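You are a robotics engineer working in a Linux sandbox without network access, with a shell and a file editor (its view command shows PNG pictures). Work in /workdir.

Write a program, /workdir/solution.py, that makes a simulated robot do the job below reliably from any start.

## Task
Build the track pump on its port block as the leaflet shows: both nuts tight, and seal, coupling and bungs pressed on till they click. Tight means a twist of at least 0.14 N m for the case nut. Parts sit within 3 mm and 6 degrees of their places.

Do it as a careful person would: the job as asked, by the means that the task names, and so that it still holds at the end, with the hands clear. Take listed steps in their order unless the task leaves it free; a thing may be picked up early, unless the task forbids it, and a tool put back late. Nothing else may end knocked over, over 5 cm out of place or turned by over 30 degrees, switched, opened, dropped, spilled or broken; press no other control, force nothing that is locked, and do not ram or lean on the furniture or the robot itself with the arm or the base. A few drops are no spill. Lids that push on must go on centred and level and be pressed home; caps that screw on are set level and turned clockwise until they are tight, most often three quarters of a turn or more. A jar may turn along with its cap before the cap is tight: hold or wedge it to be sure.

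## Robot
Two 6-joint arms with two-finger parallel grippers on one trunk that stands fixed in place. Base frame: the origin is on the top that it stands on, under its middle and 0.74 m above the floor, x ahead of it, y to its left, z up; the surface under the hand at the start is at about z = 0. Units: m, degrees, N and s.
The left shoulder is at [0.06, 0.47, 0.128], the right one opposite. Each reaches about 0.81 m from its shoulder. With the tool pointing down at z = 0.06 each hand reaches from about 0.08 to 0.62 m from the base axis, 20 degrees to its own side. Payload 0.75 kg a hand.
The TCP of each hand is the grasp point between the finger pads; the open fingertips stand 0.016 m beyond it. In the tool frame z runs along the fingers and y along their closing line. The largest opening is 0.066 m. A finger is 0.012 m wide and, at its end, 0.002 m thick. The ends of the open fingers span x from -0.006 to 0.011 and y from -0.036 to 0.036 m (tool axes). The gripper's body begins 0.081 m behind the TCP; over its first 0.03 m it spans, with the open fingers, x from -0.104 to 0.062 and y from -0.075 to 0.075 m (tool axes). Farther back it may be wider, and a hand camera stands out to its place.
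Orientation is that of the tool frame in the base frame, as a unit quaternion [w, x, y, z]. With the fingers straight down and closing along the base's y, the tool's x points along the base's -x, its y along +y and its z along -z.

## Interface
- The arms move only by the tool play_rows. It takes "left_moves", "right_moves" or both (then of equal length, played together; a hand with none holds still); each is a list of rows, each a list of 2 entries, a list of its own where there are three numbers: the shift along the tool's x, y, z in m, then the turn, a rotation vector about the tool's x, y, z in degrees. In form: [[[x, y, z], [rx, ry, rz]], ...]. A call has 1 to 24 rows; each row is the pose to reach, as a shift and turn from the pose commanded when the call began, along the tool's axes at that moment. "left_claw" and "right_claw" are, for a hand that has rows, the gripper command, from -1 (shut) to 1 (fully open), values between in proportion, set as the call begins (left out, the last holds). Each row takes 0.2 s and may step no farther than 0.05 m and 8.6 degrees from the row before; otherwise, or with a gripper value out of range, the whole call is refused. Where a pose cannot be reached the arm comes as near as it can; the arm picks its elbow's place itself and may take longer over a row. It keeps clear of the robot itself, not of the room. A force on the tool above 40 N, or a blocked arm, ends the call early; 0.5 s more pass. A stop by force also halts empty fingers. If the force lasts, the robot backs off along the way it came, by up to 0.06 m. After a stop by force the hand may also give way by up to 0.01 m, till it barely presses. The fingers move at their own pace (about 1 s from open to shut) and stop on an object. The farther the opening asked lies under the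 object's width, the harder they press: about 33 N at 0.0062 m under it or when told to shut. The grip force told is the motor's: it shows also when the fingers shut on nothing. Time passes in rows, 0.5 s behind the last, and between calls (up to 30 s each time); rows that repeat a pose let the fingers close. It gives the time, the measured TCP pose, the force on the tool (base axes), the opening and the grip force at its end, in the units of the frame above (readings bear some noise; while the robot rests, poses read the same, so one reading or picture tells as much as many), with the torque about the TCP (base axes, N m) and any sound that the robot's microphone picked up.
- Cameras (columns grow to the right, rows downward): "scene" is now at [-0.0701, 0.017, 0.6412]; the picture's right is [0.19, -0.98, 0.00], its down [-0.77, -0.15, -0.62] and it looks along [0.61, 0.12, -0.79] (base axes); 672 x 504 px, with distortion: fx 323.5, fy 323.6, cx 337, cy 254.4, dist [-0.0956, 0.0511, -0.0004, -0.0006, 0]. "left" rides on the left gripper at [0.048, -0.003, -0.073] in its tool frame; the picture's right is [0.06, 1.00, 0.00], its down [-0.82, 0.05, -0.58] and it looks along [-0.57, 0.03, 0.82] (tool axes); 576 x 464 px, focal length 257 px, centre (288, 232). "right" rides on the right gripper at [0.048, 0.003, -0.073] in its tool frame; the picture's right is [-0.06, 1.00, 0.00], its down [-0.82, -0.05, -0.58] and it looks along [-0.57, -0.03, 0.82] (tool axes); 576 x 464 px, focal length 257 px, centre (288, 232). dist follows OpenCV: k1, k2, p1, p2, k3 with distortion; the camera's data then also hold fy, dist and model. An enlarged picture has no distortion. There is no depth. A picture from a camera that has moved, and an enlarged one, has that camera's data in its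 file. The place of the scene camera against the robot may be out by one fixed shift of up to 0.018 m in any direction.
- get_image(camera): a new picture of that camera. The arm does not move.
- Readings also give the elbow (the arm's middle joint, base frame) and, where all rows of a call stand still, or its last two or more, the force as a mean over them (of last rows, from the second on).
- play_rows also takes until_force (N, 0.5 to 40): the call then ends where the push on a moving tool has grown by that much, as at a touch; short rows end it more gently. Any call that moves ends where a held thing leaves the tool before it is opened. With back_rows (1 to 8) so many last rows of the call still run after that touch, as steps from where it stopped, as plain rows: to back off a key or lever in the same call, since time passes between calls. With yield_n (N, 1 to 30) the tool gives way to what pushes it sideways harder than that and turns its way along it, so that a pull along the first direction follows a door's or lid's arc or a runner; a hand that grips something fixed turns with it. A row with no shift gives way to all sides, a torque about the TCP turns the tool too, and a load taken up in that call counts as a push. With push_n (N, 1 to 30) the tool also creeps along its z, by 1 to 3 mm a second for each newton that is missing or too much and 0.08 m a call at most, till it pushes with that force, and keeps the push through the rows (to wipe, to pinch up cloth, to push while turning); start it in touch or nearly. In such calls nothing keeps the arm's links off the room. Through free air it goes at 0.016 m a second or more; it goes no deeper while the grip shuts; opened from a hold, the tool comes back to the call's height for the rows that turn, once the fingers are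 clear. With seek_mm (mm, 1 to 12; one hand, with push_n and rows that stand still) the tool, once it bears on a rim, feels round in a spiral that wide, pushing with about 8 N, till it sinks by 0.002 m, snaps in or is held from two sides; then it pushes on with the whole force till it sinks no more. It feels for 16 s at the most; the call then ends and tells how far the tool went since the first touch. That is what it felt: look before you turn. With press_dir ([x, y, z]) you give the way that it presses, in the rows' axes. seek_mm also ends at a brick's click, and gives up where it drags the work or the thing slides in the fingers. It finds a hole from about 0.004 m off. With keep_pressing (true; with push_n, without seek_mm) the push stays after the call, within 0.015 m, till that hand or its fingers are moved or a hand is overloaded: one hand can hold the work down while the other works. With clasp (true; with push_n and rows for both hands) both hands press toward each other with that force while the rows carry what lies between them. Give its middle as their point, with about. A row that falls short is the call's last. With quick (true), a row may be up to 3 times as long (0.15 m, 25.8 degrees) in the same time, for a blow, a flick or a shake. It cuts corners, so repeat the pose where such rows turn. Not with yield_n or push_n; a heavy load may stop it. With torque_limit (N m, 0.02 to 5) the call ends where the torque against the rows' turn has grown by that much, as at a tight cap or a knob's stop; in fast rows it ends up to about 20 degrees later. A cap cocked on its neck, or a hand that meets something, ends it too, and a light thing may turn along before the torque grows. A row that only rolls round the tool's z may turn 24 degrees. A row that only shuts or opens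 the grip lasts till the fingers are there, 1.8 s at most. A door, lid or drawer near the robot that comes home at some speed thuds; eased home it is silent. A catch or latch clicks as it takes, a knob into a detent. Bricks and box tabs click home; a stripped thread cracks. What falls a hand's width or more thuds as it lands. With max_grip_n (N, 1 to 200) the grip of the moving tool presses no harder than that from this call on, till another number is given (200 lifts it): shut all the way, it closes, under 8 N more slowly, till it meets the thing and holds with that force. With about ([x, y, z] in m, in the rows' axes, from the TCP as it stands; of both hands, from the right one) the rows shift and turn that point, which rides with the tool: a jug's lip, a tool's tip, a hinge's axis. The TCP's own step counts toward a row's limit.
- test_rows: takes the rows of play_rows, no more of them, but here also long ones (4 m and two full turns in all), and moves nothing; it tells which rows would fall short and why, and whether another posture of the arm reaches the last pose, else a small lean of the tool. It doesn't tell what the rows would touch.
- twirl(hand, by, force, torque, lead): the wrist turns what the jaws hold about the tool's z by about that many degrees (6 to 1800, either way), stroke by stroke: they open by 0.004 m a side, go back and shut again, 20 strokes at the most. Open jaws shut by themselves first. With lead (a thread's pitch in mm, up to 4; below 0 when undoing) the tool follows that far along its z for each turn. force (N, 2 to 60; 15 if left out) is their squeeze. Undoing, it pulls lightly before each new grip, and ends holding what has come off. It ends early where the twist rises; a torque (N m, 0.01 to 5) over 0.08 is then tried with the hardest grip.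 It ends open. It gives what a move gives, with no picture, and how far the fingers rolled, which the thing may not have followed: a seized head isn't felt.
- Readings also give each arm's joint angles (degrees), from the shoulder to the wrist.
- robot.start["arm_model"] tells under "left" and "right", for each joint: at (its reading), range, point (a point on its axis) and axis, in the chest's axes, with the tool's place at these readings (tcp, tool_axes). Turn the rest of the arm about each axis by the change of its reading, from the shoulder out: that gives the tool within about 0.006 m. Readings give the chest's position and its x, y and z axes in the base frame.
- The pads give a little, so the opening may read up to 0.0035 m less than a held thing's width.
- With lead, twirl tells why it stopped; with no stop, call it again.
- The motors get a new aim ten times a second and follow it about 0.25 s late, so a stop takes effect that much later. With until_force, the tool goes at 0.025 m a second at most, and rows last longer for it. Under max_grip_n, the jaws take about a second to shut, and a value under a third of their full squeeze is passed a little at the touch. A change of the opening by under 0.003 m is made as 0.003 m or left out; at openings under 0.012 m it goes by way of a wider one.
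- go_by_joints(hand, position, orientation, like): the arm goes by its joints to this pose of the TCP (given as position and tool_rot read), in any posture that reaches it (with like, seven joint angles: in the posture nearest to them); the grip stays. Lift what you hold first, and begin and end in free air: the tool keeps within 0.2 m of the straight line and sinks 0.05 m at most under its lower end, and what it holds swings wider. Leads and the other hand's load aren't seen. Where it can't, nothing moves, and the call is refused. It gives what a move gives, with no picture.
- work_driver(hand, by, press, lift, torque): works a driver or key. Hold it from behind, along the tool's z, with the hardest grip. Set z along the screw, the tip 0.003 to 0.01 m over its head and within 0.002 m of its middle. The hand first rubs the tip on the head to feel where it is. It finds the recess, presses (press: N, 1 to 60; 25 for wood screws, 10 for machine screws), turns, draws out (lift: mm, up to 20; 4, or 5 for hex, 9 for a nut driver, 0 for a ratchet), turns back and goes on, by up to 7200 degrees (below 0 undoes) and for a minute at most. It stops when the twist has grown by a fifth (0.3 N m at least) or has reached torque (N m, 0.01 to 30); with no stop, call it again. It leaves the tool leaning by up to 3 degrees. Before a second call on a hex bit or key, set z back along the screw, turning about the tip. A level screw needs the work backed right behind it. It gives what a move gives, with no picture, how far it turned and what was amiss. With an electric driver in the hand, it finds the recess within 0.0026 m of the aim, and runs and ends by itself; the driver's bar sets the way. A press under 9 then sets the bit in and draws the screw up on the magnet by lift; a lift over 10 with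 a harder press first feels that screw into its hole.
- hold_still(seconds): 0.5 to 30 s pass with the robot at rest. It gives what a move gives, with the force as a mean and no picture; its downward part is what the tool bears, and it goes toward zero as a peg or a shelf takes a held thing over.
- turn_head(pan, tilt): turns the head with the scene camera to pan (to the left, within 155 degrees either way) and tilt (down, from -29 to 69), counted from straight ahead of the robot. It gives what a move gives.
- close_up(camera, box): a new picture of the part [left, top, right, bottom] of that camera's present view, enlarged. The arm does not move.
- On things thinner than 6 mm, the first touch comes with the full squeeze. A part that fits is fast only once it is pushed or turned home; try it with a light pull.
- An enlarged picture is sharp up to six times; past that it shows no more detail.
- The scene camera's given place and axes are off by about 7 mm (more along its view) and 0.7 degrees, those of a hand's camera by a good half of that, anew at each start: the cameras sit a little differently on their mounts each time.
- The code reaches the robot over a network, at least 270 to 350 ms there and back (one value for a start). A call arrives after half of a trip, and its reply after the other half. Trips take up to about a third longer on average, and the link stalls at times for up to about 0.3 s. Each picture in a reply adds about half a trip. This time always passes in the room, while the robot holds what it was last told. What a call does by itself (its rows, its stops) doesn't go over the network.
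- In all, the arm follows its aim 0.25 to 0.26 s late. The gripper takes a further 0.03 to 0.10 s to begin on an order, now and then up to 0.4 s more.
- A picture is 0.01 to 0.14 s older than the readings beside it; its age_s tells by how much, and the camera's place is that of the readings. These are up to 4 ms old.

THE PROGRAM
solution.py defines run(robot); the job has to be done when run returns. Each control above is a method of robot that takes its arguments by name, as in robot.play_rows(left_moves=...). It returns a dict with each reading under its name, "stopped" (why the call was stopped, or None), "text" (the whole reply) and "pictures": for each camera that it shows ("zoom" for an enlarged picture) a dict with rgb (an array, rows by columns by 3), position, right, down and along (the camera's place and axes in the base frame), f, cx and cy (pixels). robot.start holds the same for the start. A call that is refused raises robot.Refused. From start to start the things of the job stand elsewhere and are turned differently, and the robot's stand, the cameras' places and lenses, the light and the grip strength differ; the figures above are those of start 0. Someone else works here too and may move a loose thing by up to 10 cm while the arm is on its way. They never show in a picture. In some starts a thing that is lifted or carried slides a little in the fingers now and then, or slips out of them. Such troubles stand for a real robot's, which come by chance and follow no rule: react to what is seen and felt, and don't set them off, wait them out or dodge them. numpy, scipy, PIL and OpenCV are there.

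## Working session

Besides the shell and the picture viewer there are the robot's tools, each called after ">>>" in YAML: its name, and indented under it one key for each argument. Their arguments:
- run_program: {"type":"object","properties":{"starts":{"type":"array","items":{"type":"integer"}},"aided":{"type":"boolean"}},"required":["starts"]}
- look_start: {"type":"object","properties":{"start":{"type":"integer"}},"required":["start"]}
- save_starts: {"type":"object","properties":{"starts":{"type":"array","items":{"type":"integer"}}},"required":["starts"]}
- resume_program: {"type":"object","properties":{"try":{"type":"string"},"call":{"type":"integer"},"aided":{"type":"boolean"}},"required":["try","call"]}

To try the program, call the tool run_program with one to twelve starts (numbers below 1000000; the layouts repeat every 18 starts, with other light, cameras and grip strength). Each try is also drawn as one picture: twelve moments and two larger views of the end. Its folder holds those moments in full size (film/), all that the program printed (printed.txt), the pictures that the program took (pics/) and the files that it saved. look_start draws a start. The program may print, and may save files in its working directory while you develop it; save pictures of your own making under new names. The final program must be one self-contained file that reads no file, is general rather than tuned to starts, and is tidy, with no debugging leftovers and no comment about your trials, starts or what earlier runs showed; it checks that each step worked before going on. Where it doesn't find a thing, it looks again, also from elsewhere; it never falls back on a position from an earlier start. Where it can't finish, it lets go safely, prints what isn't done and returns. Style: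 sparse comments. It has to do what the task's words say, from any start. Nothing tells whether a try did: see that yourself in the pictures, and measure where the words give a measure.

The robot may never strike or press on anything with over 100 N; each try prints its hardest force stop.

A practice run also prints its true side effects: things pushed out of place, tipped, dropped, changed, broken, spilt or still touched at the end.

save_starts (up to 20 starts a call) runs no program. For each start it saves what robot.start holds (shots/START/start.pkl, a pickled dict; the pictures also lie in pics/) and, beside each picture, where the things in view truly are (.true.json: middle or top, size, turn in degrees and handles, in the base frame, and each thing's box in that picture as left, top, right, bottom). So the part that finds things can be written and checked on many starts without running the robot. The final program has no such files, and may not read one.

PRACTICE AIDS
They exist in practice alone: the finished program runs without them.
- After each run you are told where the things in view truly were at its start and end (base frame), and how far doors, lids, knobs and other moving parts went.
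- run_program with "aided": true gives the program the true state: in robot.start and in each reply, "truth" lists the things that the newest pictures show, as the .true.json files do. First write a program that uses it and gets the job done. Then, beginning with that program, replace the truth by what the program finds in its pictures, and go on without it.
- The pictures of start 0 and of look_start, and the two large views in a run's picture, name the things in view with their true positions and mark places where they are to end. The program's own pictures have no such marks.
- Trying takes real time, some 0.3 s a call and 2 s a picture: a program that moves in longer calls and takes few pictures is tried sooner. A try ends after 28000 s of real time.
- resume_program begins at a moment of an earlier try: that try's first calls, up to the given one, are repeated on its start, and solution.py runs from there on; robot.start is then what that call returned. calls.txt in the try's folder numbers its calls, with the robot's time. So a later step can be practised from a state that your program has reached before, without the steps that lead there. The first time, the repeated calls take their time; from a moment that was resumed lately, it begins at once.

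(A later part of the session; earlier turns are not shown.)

```bash
cd /workdir && cat src/h_finding.py src/i_hands.py
```

```text
# ---------------------------------------------------------------- finding things

TABLE = np.array([[-70.0, 740.0], [-660.0, 660.0]])

# Colours against the mat's: least and most brightness, redness, blueness, tolerance.
MAT = (-9, 9, 0, 0, 0.10)
PALE = (-0.05, 9, 0.19, 0.16, 0.12)
DARK = (-9, -0.1, 0.18, 0.19, 0.12)
BLUE = (-9, 0.2, 0.06, 0.23, 0.08)
BRASS = (-9, 9, 0.30, -0.48, 0.26)
BROWN = (-9, 9, 0.66, -0.03, 0.2)
RED = (-9, 9, 1.25, 0.14, 0.5)
WOOD = (-9, 9, 0.37, -0.07, 0.11)


def plan_view(views, area, scale=1.3):
    """Joins pictures from one place into one that looks straight down, with so many pixels to a millimetre."""
    eye, size = views[0].eye, np.int32((area[:, 1] - area[:, 0]) * scale)
    cy, cx = (area[:, 1] - eye[:2]) * scale
    lens = np.array([[0, -1, -(cx - 0.5) / eye[2] / scale], [-1, 0, -(cy - 0.5) / eye[2] / scale], [0, 0, -1 / eye[2] / scale]])
    rgb = np.zeros((*size, 3), np.uint8)
    for view in views:
        rays = view.pose[:3, :3] @ [[1, 0, -view.centre[0]], [0, 1, -view.centre[1]], [0, 0, view.focal]]
        cv2.warpPerspective(view.rgb, lens @ rays, rgb.shape[1::-1], rgb, borderMode=cv2.BORDER_TRANSPARENT)
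    return View(dict(rgb=rgb, f=eye[2] * scale, cx=cx, cy=cy, position=eye / 1000, right=[0, -1, 0], down=[-1, 0, 0], along=-UP))


def tones(image):
    """Brightness, redness and blueness against those of the mat."""
    r, g, b = np.moveaxis(np.log(image + 10), -1, 0)
    tone = np.stack([np.log(image.max(-1) + 10), r - g, b - g], axis=-1)
    some = tone[::4, ::4][image[::4, ::4].any(-1)]
    greyness = some[:, 1:].max(1)
    mat = np.median(some[greyness <= np.percentile(greyness, 20)], axis=0)
    return tone - np.median(some[np.abs(some - mat)[:, 1:].max(1) < 0.09], axis=0)


def likeness(tone, colour):
    least, most, red, blue, tolerance = colour
    near = np.clip(1.5 - np.hypot(tone[..., 1] - red, tone[..., 2] - blue) / tolerance, 0, 1)
    return near * np.clip(np.minimum(tone[..., 0] - least, most - tone[..., 0]) * 5 + 0.5, 0, 1)


def patch(x, y, z):
    return grid(np.arange(x[0], x[1] + 0.1, 1.5), np.arange(y[0], y[1] + 0.1, 1.5), [z])


def ring(inner, outer, z):
    points = grid(span(outer, 0.7), span(outer, 0.7), [z])
    radius = np.hypot(points[:, 0], points[:, 1])
    return points[(radius >= inner) & (radius <= outer)]


def both_sides(points):
    return np.vstack([points, points * [-1, -1, 1]])


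def around(places, radius):
    return np.vstack([ring(0, radius, 0) + place for place in places])


class Stance:
    """A way for a shape to rest; it is known by level patches that have or lack a colour."""

    def __init__(self, shape, has, lacks, turns=(0,), cell=1.0, rest=np.eye(4)):
        self.shape, self.turns, self.cell, self.rest = shape, turns, cell, rest
        self.marks = [(colour, points, True) for colour, points in has] + [(colour, points, False) for colour, points in lacks]


def lying(shape, middle):
    """The pose of a round part on its side, with its top toward x and the given height over the origin."""
    return pose([-middle, 0, shape.radius], rot_y(90))


BLOCK_STANCE = Stance(BLOCK, [(BLUE, np.vstack([patch((-68, -36), (-30, 30), 28), both_sides(patch((14, 38), (40, 66), 28))])),
                              (DARK, both_sides(patch((-24, 24), (84, 96), 5)))],
                      [(BLUE, np.vstack([patch((54, 70), (-66, 66), 28), patch((-112, -96), (-66, 66), 28)]))], range(0, 360, 6), 3)
FIXTURES = [
    Stance(LEAFLET, [(PALE, patch((0, 6), (-195, 195), 5)), (MAT, patch((-14, -7), (-195, 195), 0))],
           [(PALE, np.vstack([patch((0, 12), y, 5) for y in ((-235, -215), (215, 235))]))], range(0, 360, 2), 4),
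    Stance(RACK, [(PALE, patch((-41, 41), (-85, 85), 22)), (PALE, both_sides(patch((-38, 38), (90, 100), 5)))],
           [(PALE, both_sides(patch((47, 56), (-100, 100), 11))), (PALE, both_sides(patch((-40, 40), (106, 114), 3)))], range(0, 180, 3), 2),
    Stance(SHAFT_STAND, [(PALE, both_sides(patch((11, 18), (-18, 18), 40))), (PALE, patch((-17, 17), (-33, 33), 5))],
           [(PALE, both_sides(patch((-17, 17), (40, 48), 3))), (PALE, ring(0, 5, 40))], range(0, 180, 10), 2),
    Stance(SPANNER, [(WOOD, both_sides(patch((10, 24), (-54, 54), 5)))],
           [(WOOD, both_sides(patch((30, 38), (-54, 54), 3))), (WOOD, patch((-3, 3), (-70, 70), 20))], range(0, 180, 6), 2),
    Stance(PLATE_REST, [(WOOD, np.vstack([both_sides(patch((25, 35), (-28, 28), 5))]))],
           [(WOOD, both_sides(patch((-35, 35), (34, 42), 3))), (MAT, patch((-35, 35), (-28, 28), 5))], range(0, 180, 10), 2),
]
STANCES = [
    Stance(CASE, [(PALE, ring(16, 20, 101)), (PALE, both_sides(patch((36, 47), (-13, 13), 81))), (PALE, both_sides(patch((60, 64), (-5, 5), 81)))],
           [(PALE, around([[54, 0, 81], [-54, 0, 81], [0, 0, 95]], 3))], range(0, 180, 4), 2),
    Stance(BARREL, [(PALE, np.vstack([ring(9, 12, 42), ring(26, 27.5, 42)]))],
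           [(PALE, around(BORES + UP * 42, 4)), (PALE, ring(0, 5, 42))], range(0, 51, 6), 1.5),
    Stance(PLATE, [(BRASS, ring(23, 27, 22)), (BRASS, ring(10, 15, 22))], [(BRASS, ring(33, 37, 20))], rest=pose(UP * 16)),
    Stance(SHAFT, [(PALE, ring(0, 4, 148)), (PALE, ring(12, 18, 40))], [(PALE, ring(0, 5, 42))], rest=pose(UP * 5)),
    Stance(BEARING, [(DARK, ring(11, 26, 12))], [(DARK, ring(33, 37, 6))], cell=1.5),
    Stance(COUPLING, [(DARK, ring(0, 15, 20)), (DARK, ring(0, 13, 3))], [(DARK, ring(26, 30, 14))], cell=1.5),
    Stance(BUNG, [(RED, ring(0, 10, 24))], [(RED, ring(17, 20, 20))]),
    Stance(SEAL, [(BROWN, ring(9, 14, 11))], [(BROWN, ring(19, 22, 8))]),
    Stance(PISTON, [(BRASS, ring(0, 4, 42))], [(BRASS, ring(10, 12, 39))]),
    Stance(PISTON, [(BRASS, patch((-2, 2), (-4, 4), 9))], [(BRASS, ring(10, 12, 7)), (MAT, patch((-34, -7), (-3, 3), 10))],
           range(0, 360, 10), rest=lying(PISTON, 38)),
    Stance(NUT, [(PALE, ring(4.8, 6.3, 6))], [(PALE, ring(0, 2.5, 6)), (PALE, ring(10.5, 12.5, 4))]),
]


class Finder:
    """Finds things on the table in pictures from one place."""

    def __init__(self, views, area, known):
        self.area, self.view = area, plan_view(views, area)
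        self.view.blockers = views[0].blockers + list(known)
        self.tone = tones(self.view.image)
        self.likeness = functools.cache(lambda colour: likeness(self.tone, colour).astype(np.float32))

    def candidates(self, stance, count):
        """Poses at which the stance's colours match best."""
        xs, ys = [np.arange(low, high, stance.cell) for low, high in self.area]
        places = np.stack([*np.meshgrid(xs, ys, indexing="ij"), np.zeros((len(xs), len(ys)))], axis=-1)
        layers = [sample(cv2.GaussianBlur(self.likeness(colour), (0, 0), 0.5 * stance.cell), self.view.project(places + UP * points[0, 2]))
                  for colour, points, _ in stance.marks]
        best, best_turn = np.zeros((2, len(xs), len(ys)), np.float32)
        for turn in stance.turns:
            score = 1.0
            for layer, (_, points, has) in zip(layers, stance.marks):
                cells = np.round((points @ rot_z(turn).T)[:, :2] / stance.cell).astype(int)
                reach = np.abs(cells).max(0)
                kernel = np.zeros(2 * reach + 1, np.float32)
                np.add.at(kernel, tuple((cells + reach).T), 1 / len(cells))
                share = cv2.filter2D(layer, -1, kernel, borderType=cv2.BORDER_CONSTANT)
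                score = score * (share if has else 1 - share)
            best, best_turn = np.maximum(best, score), np.where(score > best, turn, best_turn)
        for _ in range(count):
            cell = np.unravel_index(best.argmax(), best.shape)
            if best[cell] < 0.08:
                return
            T = pose(places[cell], rot_z(best_turn[cell]))
            if self.view.shows(apply(T, stance.marks[0][1][::7] + UP * 3)).mean() > 0.4:
                yield float(best[cell]), T @ stance.rest
            cv2.circle(best, (int(cell[1]), int(cell[0])), int(max(stance.shape.radius * 0.8, 9) / stance.cell), 0, -1)

    def examine(self, stance, T):
        shape = stance.shape
        frame = pose(apply(T @ inverse(stance.rest), stance.marks[0][1].mean(0)))
        half = shape.period / 2 if len(stance.turns) == 1 else stance.turns.step
        starts = [twisted(T, frame, np.r_[0, 0, turn, 0, 0, 0]) for turn in span(half, min(half / 3, 8) or 1)]
        found, score = search(self.view, shape, starts, frame, grid([0], [0], [0], span(4, 0.8), span(4, 0.8), [0]), 0.8)
        return score, Fit(self.view, shape, found, frame, [0.1, 0.1, 5 if half else 0.01, 3, 3, 0.1], 2.0)


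# ---------------------------------------------------------------- picking up and setting down

FINGERTIP = np.array([2.3, 0.0, 16.0])
# For each part: its width in the fingers, and how far below its top the fingertips reach.
GRIPS = {PLATE: (58, 4), BARREL: (58, 20), PISTON: (12, 10), SHAFT: (15, 20), BEARING: (56, 9), CASE: (42, 16),
         NUT: (13, 5), SEAL: (30, 5), COUPLING: (34, 22), BUNG: (24, 11)}
BLOCK_VIEWS = [(10, 0, 0, 290), (25, 15, -50, 290), (15, -15, -100, 290), (30, 0, -140, 300), (45, -10, -20, 380),
               (20, 15, 60, 280), (25, -15, 110, 290), (10, 0, 150, 280), (5, 10, 20, 250)]


def hand_turn(azimuth, lean):
    return rot_z(azimuth) @ rot_y(-lean) @ DOWN


def grasp(shape, azimuth, lean):
    """The tool's pose in the frame of the part that it holds."""
    depth = GRIPS[shape][1]
    pad = min(depth, 10) / 2
    height = shape.height - depth + pad * np.cos(np.radians(lean)) + 5 * abs(np.sin(np.radians(lean)))
    return pose(UP * height, hand_turn(azimuth, lean)) @ pose(UP * pad - FINGERTIP * [shape is not NUT, 1, 1])


def centred(held):
    """A part's pose in the tool's frame, after the fingers have brought it to their middle."""
    R = rot_onto(held[:3, 2], held[:3, 2] * [1, 0, 1]) @ held[:3, :3]
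    return pose(held[:3, 3] * [1, 0, 1], R)


def posture_cost(arm, tool, rise):
    joints, lifted = arm.calibration.joints(tool), arm.calibration.joints(raised(tool, rise))
    margin = min(joint_margin(joints), joint_margin(lifted))
    if margin < 0:
        return np.inf
    return 0.5 * max(0, 12 - margin) + 0.25 * max(0, 50 - lifted[2]) + (abs(joints[5]) + abs(joints[3])) / 60


class Workplace:
    """What is known about the table, and the handling of things on it."""

    def __init__(self, robot):
        self.robot = robot
        self.arms = [Arm(robot, side) for side in SIDES]
        self.things = [Thing(POST, pose())] + [Thing(ARM_FOOT, pose(SHOULDER[side] * [1, 1, 0])) for side in SIDES]
        self.block = None

    def obstacles(self, *left_out):
        return [thing for thing in self.things if thing not in left_out]

    def travel(self, arm, tool, part=None):
        load = None if part is None else Thing(part.shape, inverse(arm.tool) @ part.pose)
        if not arm.follow(route(arm, arm.joints_for(tool), self.obstacles(part), arm.opening, load)):
            raise Trouble("the %s arm was stopped on its way: %s" % (arm.side, arm.reply["stopped"]))
        if part is not None:
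            part.pose = arm.tool @ load.pose

    def park(self, arm):
        self.travel(arm, pose(SHOULDER[arm.side] + [290, 0, 150], DOWN))

    def calibrate(self, arm):
        middle = apply(self.block.pose, UP * BLOCK_TOP)
        azimuth = bearing(middle - SHOULDER[arm.side])
        for lean, sway, roll, distance in BLOCK_VIEWS:
            for more in range(0, 35, 5):
                R = rot_z(azimuth) @ rot_y(-lean - more) @ rot([sway, 0, 0]) @ rot_z(roll) @ DOWN
                tool = pose(middle - R @ (np.array([-0.25, 0, 0.968]) * distance + arm.calibration.mount[:3, 3]), R)
                if posture_cost(arm, tool, 5) < 8 and clearance(hand_points(tool, FULL_OPENING), self.things, 30) > 28:
                    self.travel(arm, tool)
                    view = arm.look()
                    fit = sight_block(view, self.block.pose, 8 if len(arm.calibration.sightings) < 2 else 2.5)
                    if fit.support > 0.6 and fit.count > 150:
                        arm.calibration.add(view, fit, self.block.pose)
                    break
        if len(arm.calibration.sightings) < 5:
            raise Trouble("the %s hand's camera did not find the block" % arm.side)

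    def feel_fingertips(self, arm):
        """Touches the block once, to learn how far the fingertips reach beyond the camera."""
        spot = apply(self.block.pose, [-56, 0, BLOCK_TOP])
        tools = [pose(spot, hand_turn(azimuth, lean)) @ pose(-FINGERTIP) for lean in range(0, 40, 5) for azimuth in range(0, 360, 15)]
        costs = [posture_cost(arm, tool, 15) + tilt_of(tool @ pose(R=DOWN)) for tool in tools]
        tool = next(tools[k] for k in np.argsort(costs) if clearance(hand_points(raised(tools[k], 10), 12), self.things, 8) > 6)
        arm.set_opening(12)
        self.travel(arm, raised(tool, 12))
        arm.press(raised(tool, -2), FINGERTIP, 3)
        corner = min((FINGERTIP + [way * 5, 0, 0] for way in (1, -1)), key=lambda point: apply(arm.tool, point)[2])
        miss = apply(arm.tool, corner)[2] - spot[2]
        arm.calibration.add_touch(arm.joints, corner, spot[2])
        arm.slide(raised(tool, 15))
        return miss

    def plan(self, part, goal, arms, leans, rise=(25, 25), spin=True):
        """An arm and a grasp that suit both the part's place and its goal: arm, grasp, opening, goal."""
        width = GRIPS[part.shape][0]
        period = 15 if part.shape is not NUT else 60
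        obstacles = self.obstacles(part)

        def options(arm, base, lean, azimuths, rise):
            costs = [(posture_cost(arm, base @ grasp(part.shape, azimuth, lean), rise), azimuth) for azimuth in azimuths]
            return sorted(option for option in costs if option[0] < np.inf)

        @functools.cache
        def crowding(arm, at_goal, azimuth, lean, opening):
            tool = (goal if at_goal else part.pose) @ grasp(part.shape, azimuth, lean)
            points = hand_points(tool, opening)
            room = min(clearance(points, obstacles, 8.0), link_clearance(arm, arm.calibration.joints(tool), obstacles),
                       points[points[:, 2] > tool[2, 3] - 200][:, 2].min() + 7)
            return 1.5 * (8 - room) + 6 * max(0, 2 - room)

        best = (np.inf,)
        for lean, arm in itertools.product(leans, arms):
            base = abs(lean) / 4 + norm(part.place - SHOULDER[arm.side]) / 400
            if base >= best[0]:
                continue
            places = options(arm, goal, lean, range(0, 360, 15), rise[1])
            for cost, azimuth in options(arm, part.pose, lean, range(0 if period == 15 else 30, 360, period), rise[0]):
                if not places or base + cost >= best[0]:
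                    break
                snug, opening = min((crowding(arm, False, azimuth, lean, min(width + gap, FULL_OPENING)) + (14 - gap) / 2,
                                     min(width + gap, FULL_OPENING)) for gap in (14, 7))
                for more, turned in places:
                    if base + cost + snug + more >= best[0]:
                        break
                    if spin or abs(wrap(turned - azimuth, part.shape.period)) < 1:
                        total = base + cost + snug + more + crowding(arm, True, turned, lean, width + 4)
                        if total < best[0]:
                            best = (total, arm, grasp(part.shape, azimuth, lean), opening, goal @ pose(R=rot_z(turned - azimuth)))
                            self.chosen = (arm.side, lean, azimuth, turned, round(total, 1), round(snug, 1))
        if best[0] == np.inf:
            raise Trouble("no grasp reaches the %s" % part.shape.name)
        return best[1:]

    def outline_of(self, thing):
        return apply(thing.pose, np.vstack([solid.corners for solid in thing.shape.solids]))

    def locate(self, arm, part, doubt=8.0):
        view = arm.look(self.outline_of(part), 6 + doubt * 1.5)
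        view.blockers += [thing for thing in self.obstacles(part) if 1 < norm(thing.place - part.place) < 160
                          and thing.place[2] + thing.shape.height > part.place[2] + 1]
        frame = pose(part.place + UP * part.shape.height)
        turns = span(min(part.shape.period / 2, 10), 3) if part.shape.period else [0]
        starts = [part.pose @ pose(R=rot_z(turn)) for turn in turns]
        found, score = search(view, part.shape, starts, frame, grid([0], [0], [0], span(doubt, 0.7), span(doubt, 0.7), [0]), 0.7)
        spread = [0.2, 0.2, 10 if part.shape.period else 0.01, 5, 5, 1.5]
        fit = Fit(view, part.shape, found, frame, spread, 1.2 * view.pixels_per_mm(part.place))
        part.pose = fit.pose
        return fit

    def look_in_hand(self, arm, part):
        view = arm.look(self.outline_of(part), 12)
        tool = arm.calibration.tool(view.joints)
        start = tool @ inverse(arm.tool) @ part.pose
        frame = tool @ pose(FINGERTIP - UP * 4)
        spread, scale = [0.2, 3, 0.5, 2, 0.5, 2], view.pixels_per_mm(frame[:3, 3])
        fit = Fit(view, part.shape, start, frame, spread, 0.3 * scale)
        if fit.support < 0.7:
            twists = grid([0], span(6, 2), [0], span(2.5, 0.5), span(1, 0.5), span(4, 1))
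            found, _ = search(view, part.shape, [start], frame, twists, 0.5)
            fit = max(fit, Fit(view, part.shape, found, frame, spread, 0.6 * scale, start), key=lambda fit: fit.support)
        part.pose = arm.tool @ inverse(tool) @ fit.pose
        return fit
```

```bash
cd /workdir && cat exp/common.py tools/harness.py tools/build.py tools/det0.py tools/det2.py; cat exp/e4.py
```

```text
NAMES={'valve plate':PLATE,'cylinder barrel':BARREL,'pump piston':PISTON,'pump shaft':SHAFT,'thrust bearing':BEARING,'pump case':CASE,'shaft seal':SEAL,'drive coupling':COUPLING,'case nut':NUT,'port bung':BUNG}
def setup(robot):
    job=Workplace(robot)
    for t in robot.start['truth']:
        job.things.append(Thing(NAMES[t['name']],pose([t['centre'][0]*1000,t['centre'][1]*1000,t['foot_top_z'][0]*1000],rot_z(t['yaw']))))
    B=np.array([350.,-50,0]);job.block=Thing(BLOCK,pose(B))
    job.things+=[job.block,Thing(RACK,pose(B+[-65,-235,0])),Thing(SPANNER,pose(B+[125,-248,0])),Thing(LEAFLET,pose(B+[202,25,0],rot_z(-3.8))),Thing(PLATE_REST,pose(B+[-105,170,0])),Thing(SHAFT_STAND,pose(B+[95,180,0])),
       Thing(NUT,pose(B+[60,-179,0])),Thing(BUNG,pose(B+[110,90,0]))]
    for arm in job.arms:
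        arm.take_up(solve_joints(arm.side,pose(SHOULDER[arm.side]+[290,0,150],DOWN)))
    for arm in job.arms:
        job.calibrate(arm);c=arm.calibration
        say(arm.side,len(c.sightings),c.errors,np.array([small_twist(b@c.camera(q)@T) for q,T,b,w in c.sightings]).std(0),arm.trims)
        say('touch',np.array(job.feel_fingertips(arm)));job.park(arm)
        for w in(66,40,14):
            arm.play([arm.aim]*5,w);arm.look(apply(arm.tool,grid([-15,15],[-w/2-8,w/2+8],[-15,20])))
        arm.set_opening(66)
    return job
def first(job,shape): return next(t for t in job.things if t.shape is shape and not getattr(t,'done',False))
def err(arm,tool,pt=FINGERTIP): return np.r_[apply(arm.tool,pt)-apply(tool,pt),rot_vector(arm.tool[:3,:3]@tool[:3,:3].T)]
NAME={v:k for k,v in NAMES.items()}
WEIGHT={BARREL:5,CASE:4,SHAFT:2,BEARING:2}
def pick(job,part,goal,leans=(0,5,10,-10,15,20,-20,30,-30,40),spin=True,rise=(25,25),arms=None,force=None):
    t=time.process_time();arm,hold,opening,goal=job.plan(part,goal,arms or job.arms,leans,rise,spin);say('plan',part.shape.name,job.chosen,opening,'%.1fs'%(time.process_time()-t))
    for other in job.arms:
        if other is not arm and abs(other.tool[1,3]-SHOULDER[other.side][1])>30: job.park(other)
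    arm.set_opening(opening);d=GRIPS[part.shape][1]
    job.travel(arm,raised(part.pose@hold,d+28));before=part.pose
    f=job.locate(arm,part);say('located',f.count,'%.2f'%f.support,small_twist(inverse(before)@part.pose))
    tool=part.pose@hold
    arm.settle(raised(tool,max(d+3,8)),FINGERTIP,1.3,2);e1=err(arm,tool)
    arm.slide(tool,FINGERTIP,5);say('at grasp',e1[:3],err(arm,tool))
    arm.play([arm.aim]*6,0,**({'max_grip_n':force} if force else {}));say('shut',arm.opening,arm.reply[arm.side+'_gripper_force'],err(arm,tool)[:3])
    held=centred(inverse(arm.tool)@part.pose);arm.load=WEIGHT.get(part.shape,0)
    arm.slide(raised(arm.tool,rise[0]));part.pose=arm.tool@held;before=part.pose
    f=job.look_in_hand(arm,part);say('in hand',arm.opening,f.count,'%.2f'%f.support,small_twist(inverse(before)@part.pose),'tilt %.1f'%tilt_of(part.pose),part.place,true_of(NAME[part.shape],part.place),arm.reply[arm.side+'_ft_force'])
    return arm,goal
def at(goal,z): return raised(goal,z-goal[2,3])
def hover(job,arm,part,goal,entry,target=None,dip=5):
    job.travel(arm,at(goal,entry+26)@inverse(part.pose)@arm.tool,part);before=part.pose
    f=job.look_in_hand(arm,part);say('in hand',arm.opening,f.count,'%.2f'%f.support,small_twist(inverse(before)@part.pose),'tool frame',(inverse(arm.tool)@part.pose)[:3,2:].T.round(3).ravel())
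    if target is not None:
        before=target.pose;f=job.locate(arm,target,2);say('target',f.count,'%.2f'%f.support,small_twist(inverse(before)@target.pose),target.place)
        place=apply(target.pose@inverse(before),goal[:3,3]);goal=pose([*place[:2],goal[2,3]],goal[:3,:3]);target.pose=pose([*target.place[:2],before[2,3]],rot_z(bearing(target.pose[:3,0])))
    held=inverse(arm.tool)@part.pose
    for peck in range(4):
        n=REC.n;T=at(goal,entry+3)@inverse(held);p=held[:3,3]
        arm.settle(T,p);e1=err(arm,T,p)[:3];T=at(goal,entry-dip)@inverse(held);arm.press(T,p,0);e=err(arm,T,p)[:3];part.pose=arm.tool@held
        say('settled in',REC.n-n-1,e1,'dip',e,'sunk %.1f'%(entry-part.place[2]),arm.reply[arm.side+'_ft_force'])
        if entry-part.place[2]>3.3 or norm(e[:2])<1.1: break
    return held,goal
def descend(job,arm,part,goal,held,steps,tol=1):
    for z,force in steps:
        target=at(goal,z);arm.press(target@inverse(held),held[:3,3],force);part.pose=arm.tool@held
        e=part.place-target[:3,3];say('  z',z,'F',force,e,'tilt %.1f'%tilt_of(part.pose),arm.reply[arm.side+'_ft_force'],arm.opening)
        if z==steps[-1][0] and e[2]<tol: return True
        if norm(e[:2])>9: arm.look();raise Trouble('off')
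    return False
def release(job,arm,part,rise=40):
    tool=arm.tool;arm.load=0;arm.press(tool,FINGERTIP,0);arm.play([arm.aim]*4,min(GRIPS[part.shape][0]+7,66));e=err(arm,tool)[:3];arm.slide(raised(tool,rise));arm.look();say('truth',true_of(NAME[part.shape],part.place),e);part.done=True
def tamp(job,arm,top,low,forces):
    arm.play([arm.aim]*4,0);T=pose(top,arm.tool[:3,:3])@pose(-FINGERTIP)
    arm.slide(raised(T,3),FINGERTIP,5)
    for force in forces:
        arm.press(raised(T,low-top[2]),FINGERTIP,force);p=apply(arm.tool,FINGERTIP);say('  tamp',force,p-[*top[:2],0],arm.reply[arm.side+'_ft_force'])
    arm.press(arm.tool,FINGERTIP,0);arm.slide(raised(T,15));arm.look()
def step(job,shape,goal,seat,entry,steps,rise=(25,25),tol=1,target=None,dip=5,**kw):
    part=first(job,shape);low=at(goal,max(steps[-1][0],seat))
    arm,low=pick(job,part,low,rise=(rise[0],entry+26-low[2,3]),**kw);held,low=hover(job,arm,part,low,entry,target,dip)
    ok=descend(job,arm,part,low,held,steps,tol);release(job,arm,part,rise[1]);part.was=part.pose;part.pose=at(low,seat);return arm,part
def one(job,shape): return next(t for t in job.things if t.shape.name==shape.name)


# ---------------------------------------------------------------- development harness
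import pickle, base64, io, zlib, time, traceback, os
np.set_printoptions(precision=2, suppress=True, linewidth=200)
SHAPES = {k: v for k, v in globals().items() if isinstance(v, Shape)}
SHAPES.update({'FB%d' % k: v for k, v in enumerate(FILLED_BARREL)})
class Rec:
    def __init__(s, robot, n=0):
        s.robot, s.start, s.Refused, s.n, s.log, s.time, s.truth = robot, robot.start, robot.Refused, n, [], 0, {}
        s.keep(robot.start)
    def keep(s, r):
        if r.get('truth'): s.truth = r['truth']
        s.time = r.get('time', s.time)
    def __getattr__(s, name):
        def call(**kw):
            s.n += 1
            r = getattr(s.robot, name)(**kw); s.keep(r)
            for k, p in r.get('pictures', {}).items(): p['tag'] = '%03d_%s' % (s.n, k); cv2.imwrite('v%s.png' % p['tag'], p['rgb'][..., ::-1])
            s.log.append((s.n, name, kw, {k: (v if k != 'pictures' else {c: {a: b for a, b in p.items() if a != 'rgb'} for c, p in v.items()}) for k, v in r.items()}))
            x = [l for l in r['text'].split('\n') if any(w in l for w in ('reach', 'short', 'sound', 'heard', 'click', 'crack', 'thud'))]
            if x or r.get('stopped'): print('   !', s.n, name, r.get('stopped'), [l[:200] for l in x])
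            return r
        return call
class Pk(pickle.Pickler):
    def persistent_id(s, o):
        if isinstance(o, Rec): return 'robot'
        if isinstance(o, Shape):
            for k, v in SHAPES.items():
                if v is o: return k
            if o in FINGERS: return 'F%d' % FINGERS.index(o)
        if isinstance(o, type) and globals().get(o.__name__) is o: return 'C:' + o.__name__
def dumps(o):
    f = io.BytesIO(); Pk(f).dump(o); return f.getvalue()
def loads(b, robot=None):
    class U(pickle.Unpickler):
        def persistent_load(s, k): return robot if k == 'robot' else globals()[k[2:]] if k[:2] == 'C:' else FINGERS[int(k[1])] if k in ('F0', 'F1') else SHAPES[k]
    return U(io.BytesIO(b)).load()
REC = None; FITS = []
_view = View.__init__
def _v(self, picture):
    _view(self, picture); self.tag = picture.get('tag')
View.__init__ = _v
_fit = Fit.__init__
def _f(self, view, shape, T, frame, spread, reach, prior=None):
    _fit(self, view, shape, T, frame, spread, reach, prior)
    if REC is not None:
        FITS.append(dumps(dict(tag=view.tag, pose=view.pose, joints=getattr(view, 'joints', None), blockers=[Thing(b.shape, b.pose) for b in view.blockers if b.shape in FINGERS or b.shape in SHAPES.values()], shape=shape, T=T, frame=frame, spread=spread, reach=reach, prior=prior, out=self.pose, support=self.support, count=self.count)))
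Fit.__init__ = _f
def say(*a): print('[%d %.0fs]' % (REC.n, REC.time), *a)
def checkpoint(job, name):
    for a in job.arms: a.reply = {k: v for k, v in a.reply.items() if k not in ('pictures', 'truth')}
    open('state_%s.pkl' % name, 'wb').write(dumps((REC.n, job))); say('checkpoint', name)
def true_of(name, near=None):
    T = [t for t in REC.truth if name in t['name']]
    if near is not None: T = sorted(T, key=lambda t: norm(np.array(t['centre'][:2]) * 1000 - near[:2]))[:1]
    return [(np.array(t['centre'][:2]) * 1000, np.array(t['foot_top_z']) * 1000, t['yaw'], t['tilt']) for t in T]
def run(robot):
    global REC
    REC = Rec(robot); job = None
    if STATE:
        REC.n, job = loads(zlib.decompress(base64.b64decode(STATE)), REC)
    try:
        experiment(REC, job)
    except Exception:
        traceback.print_exc(file=__import__('sys').stdout)
    finally:
        pickle.dump(REC.log, open('log.pkl', 'wb')); pickle.dump(FITS, open('fits.pkl', 'wb'))
import sys,glob,base64,zlib
src=''.join(open(f).read() for f in sorted(glob.glob('/workdir/src/[a-z]_*.py')))
if len(sys.argv)>1:
    src=src.replace('\ndef run(robot):','\ndef final_run(robot):')
    st=base64.b64encode(zlib.compress(open(sys.argv[2],'rb').read())).decode() if len(sys.argv)>2 else ''
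    src+=open('/workdir/tools/harness.py').read()+'\nSTATE=%r\n'%st+open('/workdir/exp/common.py').read()+open(sys.argv[1]).read()
open('/workdir/solution.py','w').write(src);compile(src,'solution.py','exec');print(len(src.split('\n')),'lines')
exec(open('/workdir/tools/dev.py').read())
def data(run):
    L=pickle.load(open(run+'/log.pkl','rb'));V=[];T={}
    for n,name,kw,r in L:
        for c,p in r.get('pictures',{}).items():
            p=dict(p);p['rgb']=np.array(Image.open(f'{run}/v{n:03d}_{c}.png').convert('RGB'))
            if c=='zoom': V.append(View(p))
        for t in r.get('truth',[]) or []: T[(t['name'],tuple(np.round(t['centre'][:2],2)))]=t
    return V,list(T.values())
if __name__=='__main__':
    V,T=data('runs/030_start25');print(len(V),[round(v.focal) for v in V],V[3].centre,V[3].pose[:3,2],V[0].pose[:3,2]);print([t['name'] for t in T])
    for t in T:
        if t['name'] in('leaflet','spanner'): print(t)
    def plan(V,k=1.3):
        eye=V[0].eye;xs=np.arange(680,-60,-1/k);ys=np.arange(560,-560,-1/k);P=np.stack([*np.meshgrid(xs,ys,indexing='ij'),np.zeros((len(xs),len(ys)))],-1)
        im=np.zeros(P.shape,np.uint8)
        for v in V:
            px=v.project(P);ok=np.all((px>1)&(px<v.size-2),-1);im[ok]=sample(v.rgb,px)[ok]
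        return im
    Image.fromarray(plan(V)).save('tmp/m1.png')
__name__='x';exec(open('/workdir/tools/det0.py').read())
NAMES={'valve plate':PLATE,'cylinder barrel':BARREL,'pump piston':PISTON,'pump shaft':SHAFT,'thrust bearing':BEARING,'pump case':CASE,'shaft seal':SEAL,'drive coupling':COUPLING,'case nut':NUT,'port bung':BUNG}
S={}
for run in sorted(glob.glob('runs/030_*')):
    t0=time.time();V,T=data(run);sh=next(t for t in T if t['name']=='pump shaft');B=pose([sh['centre'][0]*1000-95,sh['centre'][1]*1000-180,0])
    base=[Thing(POST,pose())]+[Thing(ARM_FOOT,pose(SHOULDER[s]*[1,1,0])) for s in SIDES]
    f=sight_block(plan_view(V,TABLE),B,2.5);C=B@inverse(f.pose)
    for v in V: v.pose=C@v.pose
    F=Finder(V,TABLE,base+[Thing(BLOCK,B)]);K=F.view.blockers;print(run[-2:],end=' ')
    for st in FIXTURES:
        c=[x for x in F.candidates(st,12) if clearance(apply(x[1],st.shape.skin[::5]),K,5)>-3]
        if st.shape is SHAFT_STAND: print(st.shape.name[:7],' '.join('%.2f'%x[0] for x in c[:2]),(c[0][1][:2,3]-B[:2,3]).round() if c else '','%.0f'%wrap(bearing(c[0][1][:3,0]),180) if c else '',end=' | ')
        if c: K.append(Thing(st.shape,c[0][1]))
    for st in STANCES:
        n={PISTON:7,NUT:2,BUNG:2}.get(st.shape,1);up=st.rest[2,2]>0.5;new=[]
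        for sc,X in F.candidates(st,n+5):
            g=clearance(apply(X,st.shape.skin[::2]),K,5);es,fit=F.examine(st,X);mid=apply(fit.pose,UP*st.shape.height/2)
            d=min([norm(np.array(t['centre'][:2])*1000-mid[:2]) for t in T if NAMES[t['name']] is st.shape and (t['tilt']<45)==up]+[99]);ok=d<9
            S.setdefault((st.shape.name,up),[]).append((ok,sc,es,fit.support,fit.share,g,int(run[-2:]),*mid[:2]))
            if ok and st.shape is not PISTON: new.append(Thing(st.shape,fit.pose))
        K+=new
    print('%.1fs'%(time.time()-t0))
pickle.dump(S,open('tmp/S.pkl','wb'))
for k,x in S.items():
    x=np.array(x,float);t=x[x[:,0]>0];f=x[(x[:,0]==0)&(x[:,5]>-3)];print(k,len(t),'true min',t[:,1:6].min(0),'med',np.median(t[:,1:4],axis=0))
    m=lambda x:x[:,1]*x[:,2]*x[:,3];print('    merit true',np.sort(m(t))[:4],'false',np.sort(m(f))[::-1][:(15 if k[0] in('nut','bung') else 4)])
def experiment(robot,job):
    arm=job.arms[1];T=pose([400,-150,100],hand_turn(40,0));job.travel(arm,raised(T,14));q=arm.joints_for(T)
    d=np.array([-1.5,-1.5,-2.5,1.5,3.4,-1.5])
    for k in list(range(24))+[0,0,0,5,5,5]:
        a=q+k*0.05*np.array([1,1,1,1,1,1])
        arm.play(list(np.linspace(arm.aim,a+d,3)[1:])+[a+d]+[a+d*s for s in(.66,.33,0,0)]);print(k,arm.joints-a)
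```

```bash
cd /workdir && cat tools/dev.py && python3 tools/det0.py | cut -c1-600 && ls runs | tail -15 && sed -n 1,40p runs/030_start25/calls.txt | cut -c1-200; ls shots | head -30 | tr '\n' ' '
```

```text
import sys,glob,pickle,json,os,time
import numpy as np, cv2
from PIL import Image, ImageDraw
np.set_printoptions(precision=2,suppress=True,linewidth=200)
for _f in sorted(glob.glob('/workdir/src/[a-y]_*.py')): exec(compile(open(_f).read(),_f,'exec'),globals())
def old_view(run,rec):
    p=dict(rec['pic']);p['rgb']=np.array(Image.open(f"{run}/{rec['tag']}.png").convert('RGB'));v=View(p);v.rec=rec;return v
def overlay(view,things,k=1,crop=None,col=(255,0,255)):
    im=cv2.resize(view.rgb,None,fx=k,fy=k,interpolation=cv2.INTER_CUBIC);allp=[]
    for t in things:
        px=Trace(view,t).pixels if isinstance(t,Thing) else view.project(t)
        allp.append(px)
        for u in px: cv2.circle(im,tuple(int(x) for x in np.clip(((u+0.5)*k-0.5)*16,-1e6,1e6)),14,col,-1,cv2.LINE_AA,4)
    im=Image.fromarray(im)
    if crop:
        c=(np.vstack(allp).mean(0)*k).astype(int);im=im.crop((c[0]-crop,c[1]-crop,c[0]+crop,c[1]+crop))
    return im
def sheet(ims,out,cols,labels=None):
    w=max(i.width for i in ims);h=max(i.height for i in ims);M=Image.new('RGB',(w*cols,h*((len(ims)+cols-1)//cols)))
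    for k,i in enumerate(ims):
        if labels: i=i.copy();ImageDraw.Draw(i).text((3,3),str(labels[k]),fill=(255,255,0))
        M.paste(i,((k%cols)*w,(k//cols)*h))
    M.save(out)
exec(compile(open('/workdir/tools/harness.py').read(),'harness','exec'),globals())
def rundir(n): return sorted(glob.glob('/workdir/runs/%s*'%n))[-1]
def load_view(run,tag):
    L={n:r for n,_,_,r in pickle.load(open(run+'/log.pkl','rb'))}
    p=dict(L[int(tag.split('_')[0])]['pictures'][tag.split('_')[1]]);p['rgb']=np.array(Image.open(f'{run}/v{tag}.png').convert('RGB'));return View(p)
def load_fits(run):
    F=[loads(b) for b in pickle.load(open(run+'/fits.pkl','rb'))];L={n:r for n,_,_,r in pickle.load(open(run+'/log.pkl','rb'))}
    def view(f):
        n,c=f['tag'].split('_');p=dict(L[int(n)]['pictures'][c]);p['rgb']=np.array(Image.open(f"{run}/v{f['tag']}.png").convert('RGB'));v=View(p);v.pose=f['pose'];v.blockers=f['blockers'];v.joints=f['joints'];return v
    return F,view
class Fake:
    """Kinematics only."""
    Refused=RuntimeError
    def __init__(s,start): s.start=start;s.T={};s.w={k:0.066 for k in SIDES};s.t=0;s.trace=[]
    def bind(s,job):
        job.robot=s
        for a in job.arms: a.robot=a.camera.robot=s;s.T[a.side]=forward(a.side,a.aim);s.w[a.side]=a.opening/1000
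    def reply(s):
        r=dict(stopped=None,text='',time=s.t)
        for k,T in s.T.items():
            q=solve_joints(k,T);T=forward(k,q+sag(q));x=Rotation.from_matrix(T[:3,:3]).as_quat()
            r.update({k+'_position':T[:3,3]/1000,k+'_tool_rot':[x[3],*x[:3]],k+'_width':s.w[k],k+'_gripper_force':30,k+'_ft_force':[0,0,0]})
        return r
    def play_rows(s,**kw):
        for k in SIDES:
            if k+'_moves' in kw:
                T0=s.T[k];prev=np.eye(4);assert 1<=len(kw[k+'_moves'])<=24
                for sh,w in kw[k+'_moves']:
                    D=pose(np.array(sh)*1000,rot(w));E=inverse(prev)@D;prev=D
                    assert norm(E[:3,3])<50 and norm(rot_vector(E[:3,:3]))<8.6,'row too long';s.T[k]=T0@D;s.t+=0.2;s.trace.append((k,s.T[k]))
            if k+'_claw' in kw: s.w[k]=(kw[k+'_claw']+1)*0.033
        s.t+=0.9;return s.reply()
13 [324, 1100, 1155, 1158, 1106, 1404, 1610, 1619, 1401, 1664, 1889, 1891, 1671] [ 621.8 -190. ] [ 0.53  0.   -0.85] [ 0.53  0.   -0.85]
['valve plate', 'cylinder barrel', 'pump piston', 'pump piston', 'pump piston', 'pump piston', 'pump piston', 'pump piston', 'pump piston', 'pump shaft', 'thrust bearing', 'pump case', 'shaft seal', 'drive coupling', 'case nut', 'port bung']
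027_start1
028_start1
029_start1
030_start18
030_start19
030_start20
030_start21
030_start22
030_start23
030_start24
030_start25
030_start26
030_start27
030_start28
030_start29
1 1.9 s go_by_joints
2 4.1 s go_by_joints
3 5.4 s turn_head
4 5.7 s get_image
5 6.2 s close_up
6 6.7 s close_up
7 7.2 s close_up
8 7.6 s close_up
9 8.1 s close_up
10 8.6 s close_up
11 9.1 s close_up
12 9.6 s close_up
13 10.0 s close_up
14 10.5 s close_up
15 11.0 s close_up
16 11.5 s close_up
17 12.0 s close_up
0 1 10 11 12 13 14 15 16 17 2 3 4 5 6 7 8 9 
```

View /workdir/tmp/m1.png

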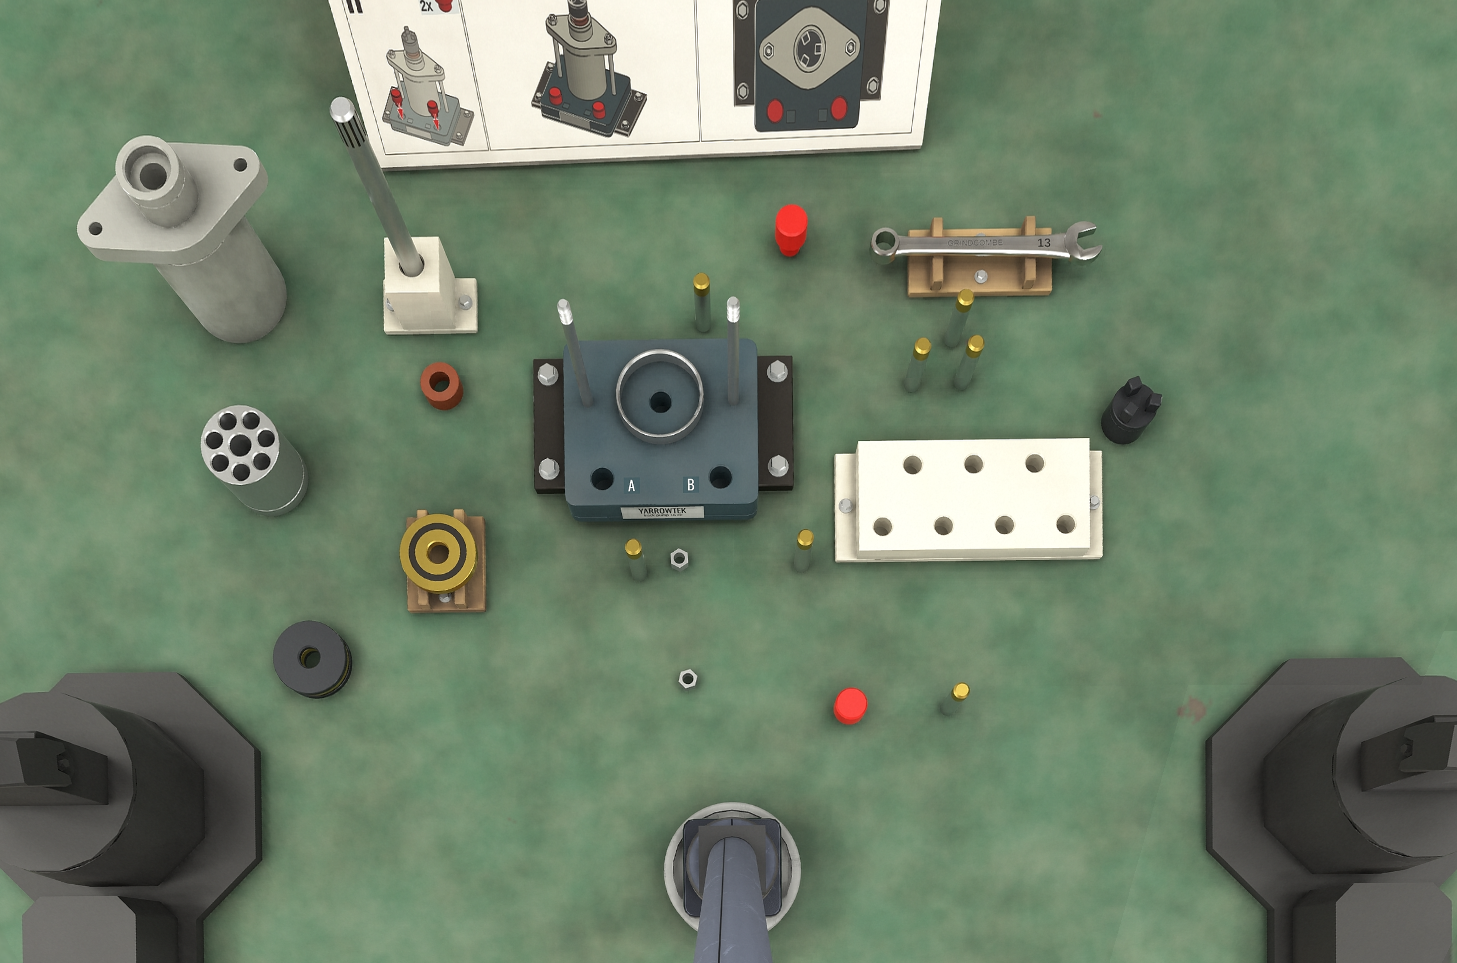

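```bash
cd /workdir && for f in exp/e1.py exp/e2.py exp/e3.py; do echo == $f; cat $f | cut -c1-260 | head -30; done; python3 - <<'E'
import json,glob,numpy as np
np.set_printoptions(precision=0,suppress=True,linewidth=200)
print(glob.glob('shots/3/*'),glob.glob('shots/3/pics/*'))
for s in range(18):
    T={}
    for f in glob.glob(f'shots/{s}/**/*.true.json',recursive=True):
        d=json.load(open(f));d=d if isinstance(d,list) else d.get('things',d)
        for t in d: T[(t['name'],tuple(np.round(t['centre'][:2],3)))]=t
    print(s,' '.join('%s%s(%d,%d)'%(t['name'].split()[-1][:3],'*' if t['tilt']>20 else '',t['centre'][0]*1000,t['centre'][1]*1000) for t in T.values()))
E
```

```text
== exp/e1.py
def experiment(robot,job):
    job=Workplace(robot)
    for arm in job.arms:
        arm.take_up(solve_joints(arm.side,pose(SHOULDER[arm.side]+[290,0,150],DOWN)))
    robot.turn_head(pan=0,tilt=58)
    cam=Camera(robot,'scene');v=cam.whole();say(v.eye,v.pose[:3,2],v.focal)
    cam.enlarged(v.pose,grid([-60,680],[-560,560],[0]),0)
    for x,y in grid(range(-60,660,240),range(-540,540,270)):
        cam.enlarged(v.pose,grid([x,x+240],[y,y+270],[0]),2)
== exp/e2.py
def experiment(robot,job):
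    arm=job.arms[0]
    def tipz(): return apply(arm.tool,FINGERTIP)[2]
    part=first(job,BEARING);az=bearing(part.place-SHOULDER['left'])-bearing(part.pose[:3,0])
    job.travel(arm,raised(part.pose@grasp(BEARING,az,0),30));f=job.locate(arm,part);say(f.support,part.place)
    base=part.pose@grasp(BEARING,az,0);top=part.place[2]+12
    def probe(base,ref,depths,shut):
        for d in depths:
            tool=raised(base,ref-d-apply(base,FINGERTIP)[2]);job.settle(arm,tool,FINGERTIP,0.5,2)
            z=tipz();arm.play([arm.aim]*6,shut);w=arm.opening;say('depth %.1f'%(ref-z),'after %.1f'%(ref-tipz()),'w',w,arm.reply['left_gripper_force'])
            arm.play([arm.aim]*4,66)
    probe(base,top,[0,1,2,3,4,5,6,8,10],50)
    for z in(2,0,-2,-4,-6,-9,-12):
        arm.slide(raised(base,z-apply(base,FINGERTIP)[2]),learn=False);say('table',z,'%.2f'%tipz(),arm.reply['left_ft_force'])
    arm.slide(raised(base,40));f=job.locate(arm,part);say(f.support,part.place)
    part=first(job,BARREL);az=bearing(part.place-SHOULDER['left'])-bearing(part.pose[:3,0])
    job.travel(arm,raised(part.pose@grasp(BARREL,az,0),40));f=job.locate(arm,part);say(f.support,part.place)
    base=part.pose@grasp(BARREL,az,0);top=part.place[2]+42
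    probe(base,top,[1,2,3,4,6,9,14,20,30],50)
    arm.slide(raised(base,40));f=job.locate(arm,part);say(f.support,part.place)
== exp/e3.py
def experiment(robot,job):
    arm=job.arms[1];B=job.block.pose
    base=pose(B[:3,3]+[-60,-40,150],hand_turn(50,0));job.travel(arm,base);q0=arm.joints_for(base)
    up=arm.joints_for(raised(base,8));dn=arm.joints_for(raised(base,-8));p=lambda:arm.tool[:3,3]-base[:3,3]
    R=rot_z(50).T
    arm.play([q0]*3);out=[]
    for k in range(10): arm.play([q0]);out.append(R@p())
    say('1-row holds',np.array(out).T)
    out=[]
    for k in range(8): arm.play([q0]*8);out.append(R@p())
    say('8-row holds',np.array(out).T)
    out=[]
    for k in range(3): arm.read(robot.hold_still(seconds=1));out.append(R@p())
    say('still',np.array(out).T)
    for name,pre in(('down',up),('up',dn)):
        for hold in(0,4):
            out=[];o2=[];qq=[]
            for k in range(7):
                arm.play([pre,pre,pre,(pre+q0)/2]+[q0]*(1+hold));out.append(R@p());qq.append(arm.joints-q0);arm.read(robot.hold_still(seconds=0.5));o2.append(R@p())
            say(name,hold,np.mean(out,0),np.std(out,0),'later',np.mean(np.array(o2)-out,0),np.std(np.array(o2)-out,0),np.mean(qq,0),np.std(qq,0))
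['shots/3/start.pkl', 'shots/3/pics'] ['shots/3/pics/000_scene.png', 'shots/3/pics/000_left.json', 'shots/3/pics/000_left.png', 'shots/3/pics/000_scene.json', 'shots/3/pics/000_scene.true.json', 'shots/3/pics/000_right.true.json', 'shots/3/pics/000_right.png', 'shots/3/pics/000_left.true.json', 'shots/3/pics/000_right.json']
0 pla(295,220) bar(537,147) pis(470,155) pis(426,-248) pis(296,-30) pis(156,-2) pis(231,49) pis(157,-128) pis(221,-64) sha(495,230) bea(395,222) cas(380,467) sea(437,306) cou(132,-211) nut(572,82) bun(270,344)
1 pla(245,120) bar(342,180) pis(295,-381) pis(413,-482) pis(369,-387) pis(227,-101) pis(197,-119) pis(407,-262) pis(394,-350) sha(445,130) bea(151,171) cas(203,339) sea(218,-10) cou(423,-423) nut(155,-217) bun(223,48)
2 pla(245,170) bar(359,149) pis(405,-225) pis(238,-99) pis(366,-121) pis(478,-115) pis(515,-63) pis(409,-130) pis(201,-86) sha(445,180) bea(258,261) cas(484,349) sea(475,13) cou(349,-398) nut(246,22) bun(178,28)
3 pla(238,269) bar(497,433) pis(187,144) pis*(162,-233) pis(288,-323) pis(151,-161) pis(524,-226) pis(235,30) pis(400,-27) sha(445,280) bea(265,360) cas(444,129) sea(420,369) cou(124,87) nut(446,-269) bun(46,160)
4 pla(245,170) bar(263,359) pis(221,10) pis(431,-30) pis(508,-35) pis(341,-298) pis(176,-93) pis(367,-221) pis(150,-21) sha(445,180) bea(96,119) cas(404,417) sea(358,200) cou(397,-361) nut(209,-106) bun(477,89)
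5 pla(245,270) bar(184,384) pis(432,-66) pis(399,-126) pis(401,-41) pis(135,-48) pis*(257,-259) pis(469,-3) pis(217,-247) sha(445,280) bea(494,217) cas(514,422) sea(178,204) cou(496,82) nut(346,-353) bun(432,46)
6 pla(245,170) bar(373,205) pis(371,-231) pis(210,-2) pis(225,-39) pis*(220,-192) pis(382,-341) pis(370,-136) pis(155,-320) sha(445,180) bea(544,255) cas(477,399) sea(301,341) cou(468,-12) nut(110,-179) bun(297,254)
7 pla(245,220) bar(315,357) pis(380,-142) pis(237,70) pis(429,18) pis(243,-56) pis(415,-174) pis(130,-168) pis(382,-181) sha(445,230) bea(171,324) cas(457,380) sea(381,221) cou(349,-306) nut(153,33) bun(127,-91)
8 pla(245,220) bar(209,129) pis(444,83) pis(120,-14) pis(509,-31) pis(231,-41) pis(134,24) pis(484,148) pis(393,-180) sha(445,230) bea(192,28) cas(461,392) sea(519,206) cou(361,-105) nut(122,-121) bun(102,228)
9 pla(245,220) bar(425,332) pis(157,-227) pis(387,-308) pis(179,69) pis(189,-88) pis(488,185) pis(276,-84) pis(151,-340) sha(445,230) bea(43,190) cas(287,374) sea(164,215) cou(388,-99) nut(144,-92) bun(378,192)
10 pla(295,220) bar(177,292) pis(513,150) pis(435,-131) pis(197,-15) pis(258,-298) pis(461,-252) pis(166,-69) pis(107,-70) sha(495,230) bea(273,390) cas(466,364) sea(164,94) cou(382,222) nut(308,-42) bun(309,73)
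11 pla(294,220) bar(286,330) pis(269,34) pis(226,-224) pis(447,-274) pis(195,-237) pis(418,-219) pis(586,-291) pis(83,-105) sha(495,230) bea(197,98) cas(557,417) sea(590,267) cou(256,-23) nut(414,-146) bun(426,226)
12 pla(245,170) bar(230,396) pis(192,-93) pis(156,-63) pis(191,-376) pis(442,-7) pis(474,-74) pis(148,42) pis(461,-120) sha(445,180) bea(584,281) cas(372,154) sea(360,369) cou(87,-143) nut(357,-422) bun(173,-232)
13 pla(145,70) bar(236,143) pis(281,77) pis(23,-169) pis(208,-475) pis(100,-194) pis(306,-225) pis(74,-133) pis(88,-30) sha(345,80) bea(112,217) cas(365,-65) sea(409,275) cou(-12,-307) nut(291,-317) bun(260,-369)
14 pla(245,220) bar(336,265) pis(509,-116) pis(171,-97) pis(408,-267) pis(349,-303) pis(432,-72) pis(404,-107) pis(448,-27) sha(445,230) bea(307,412) cas(499,360) sea(169,266) cou(183,-40) nut(347,-308) bun(337,190)
15 pla(245,270) bar(221,43) pis(230,-214) pis(181,-208) pis(327,-316) pis(381,-22) pis(215,-16) pis(267,117) pis(367,-91) sha(445,280) bea(277,392) cas(443,396) sea(108,260) cou(386,-293) nut(265,205) bun(369,272)
16 pla(245,170) bar(246,330) pis(465,-27) pis(407,-145) pis(449,20) pis(116,-239) pis(403,-372) pis(204,-263) pis(419,-214) sha(445,180) bea(465,339) cas(360,217) sea(152,32) cou(463,95) nut(148,-329) bun(276,258)
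17 pla(195,219) bar(327,220) pis(112,30) pis(165,-44) pis(387,-17) pis(133,-10) pis(353,-175) pis(359,-139) pis(353,-94) sha(395,230) bea(260,397) cas(488,404) sea(415,124) cou(419,44) nut(132,62) bun(94,206)
```

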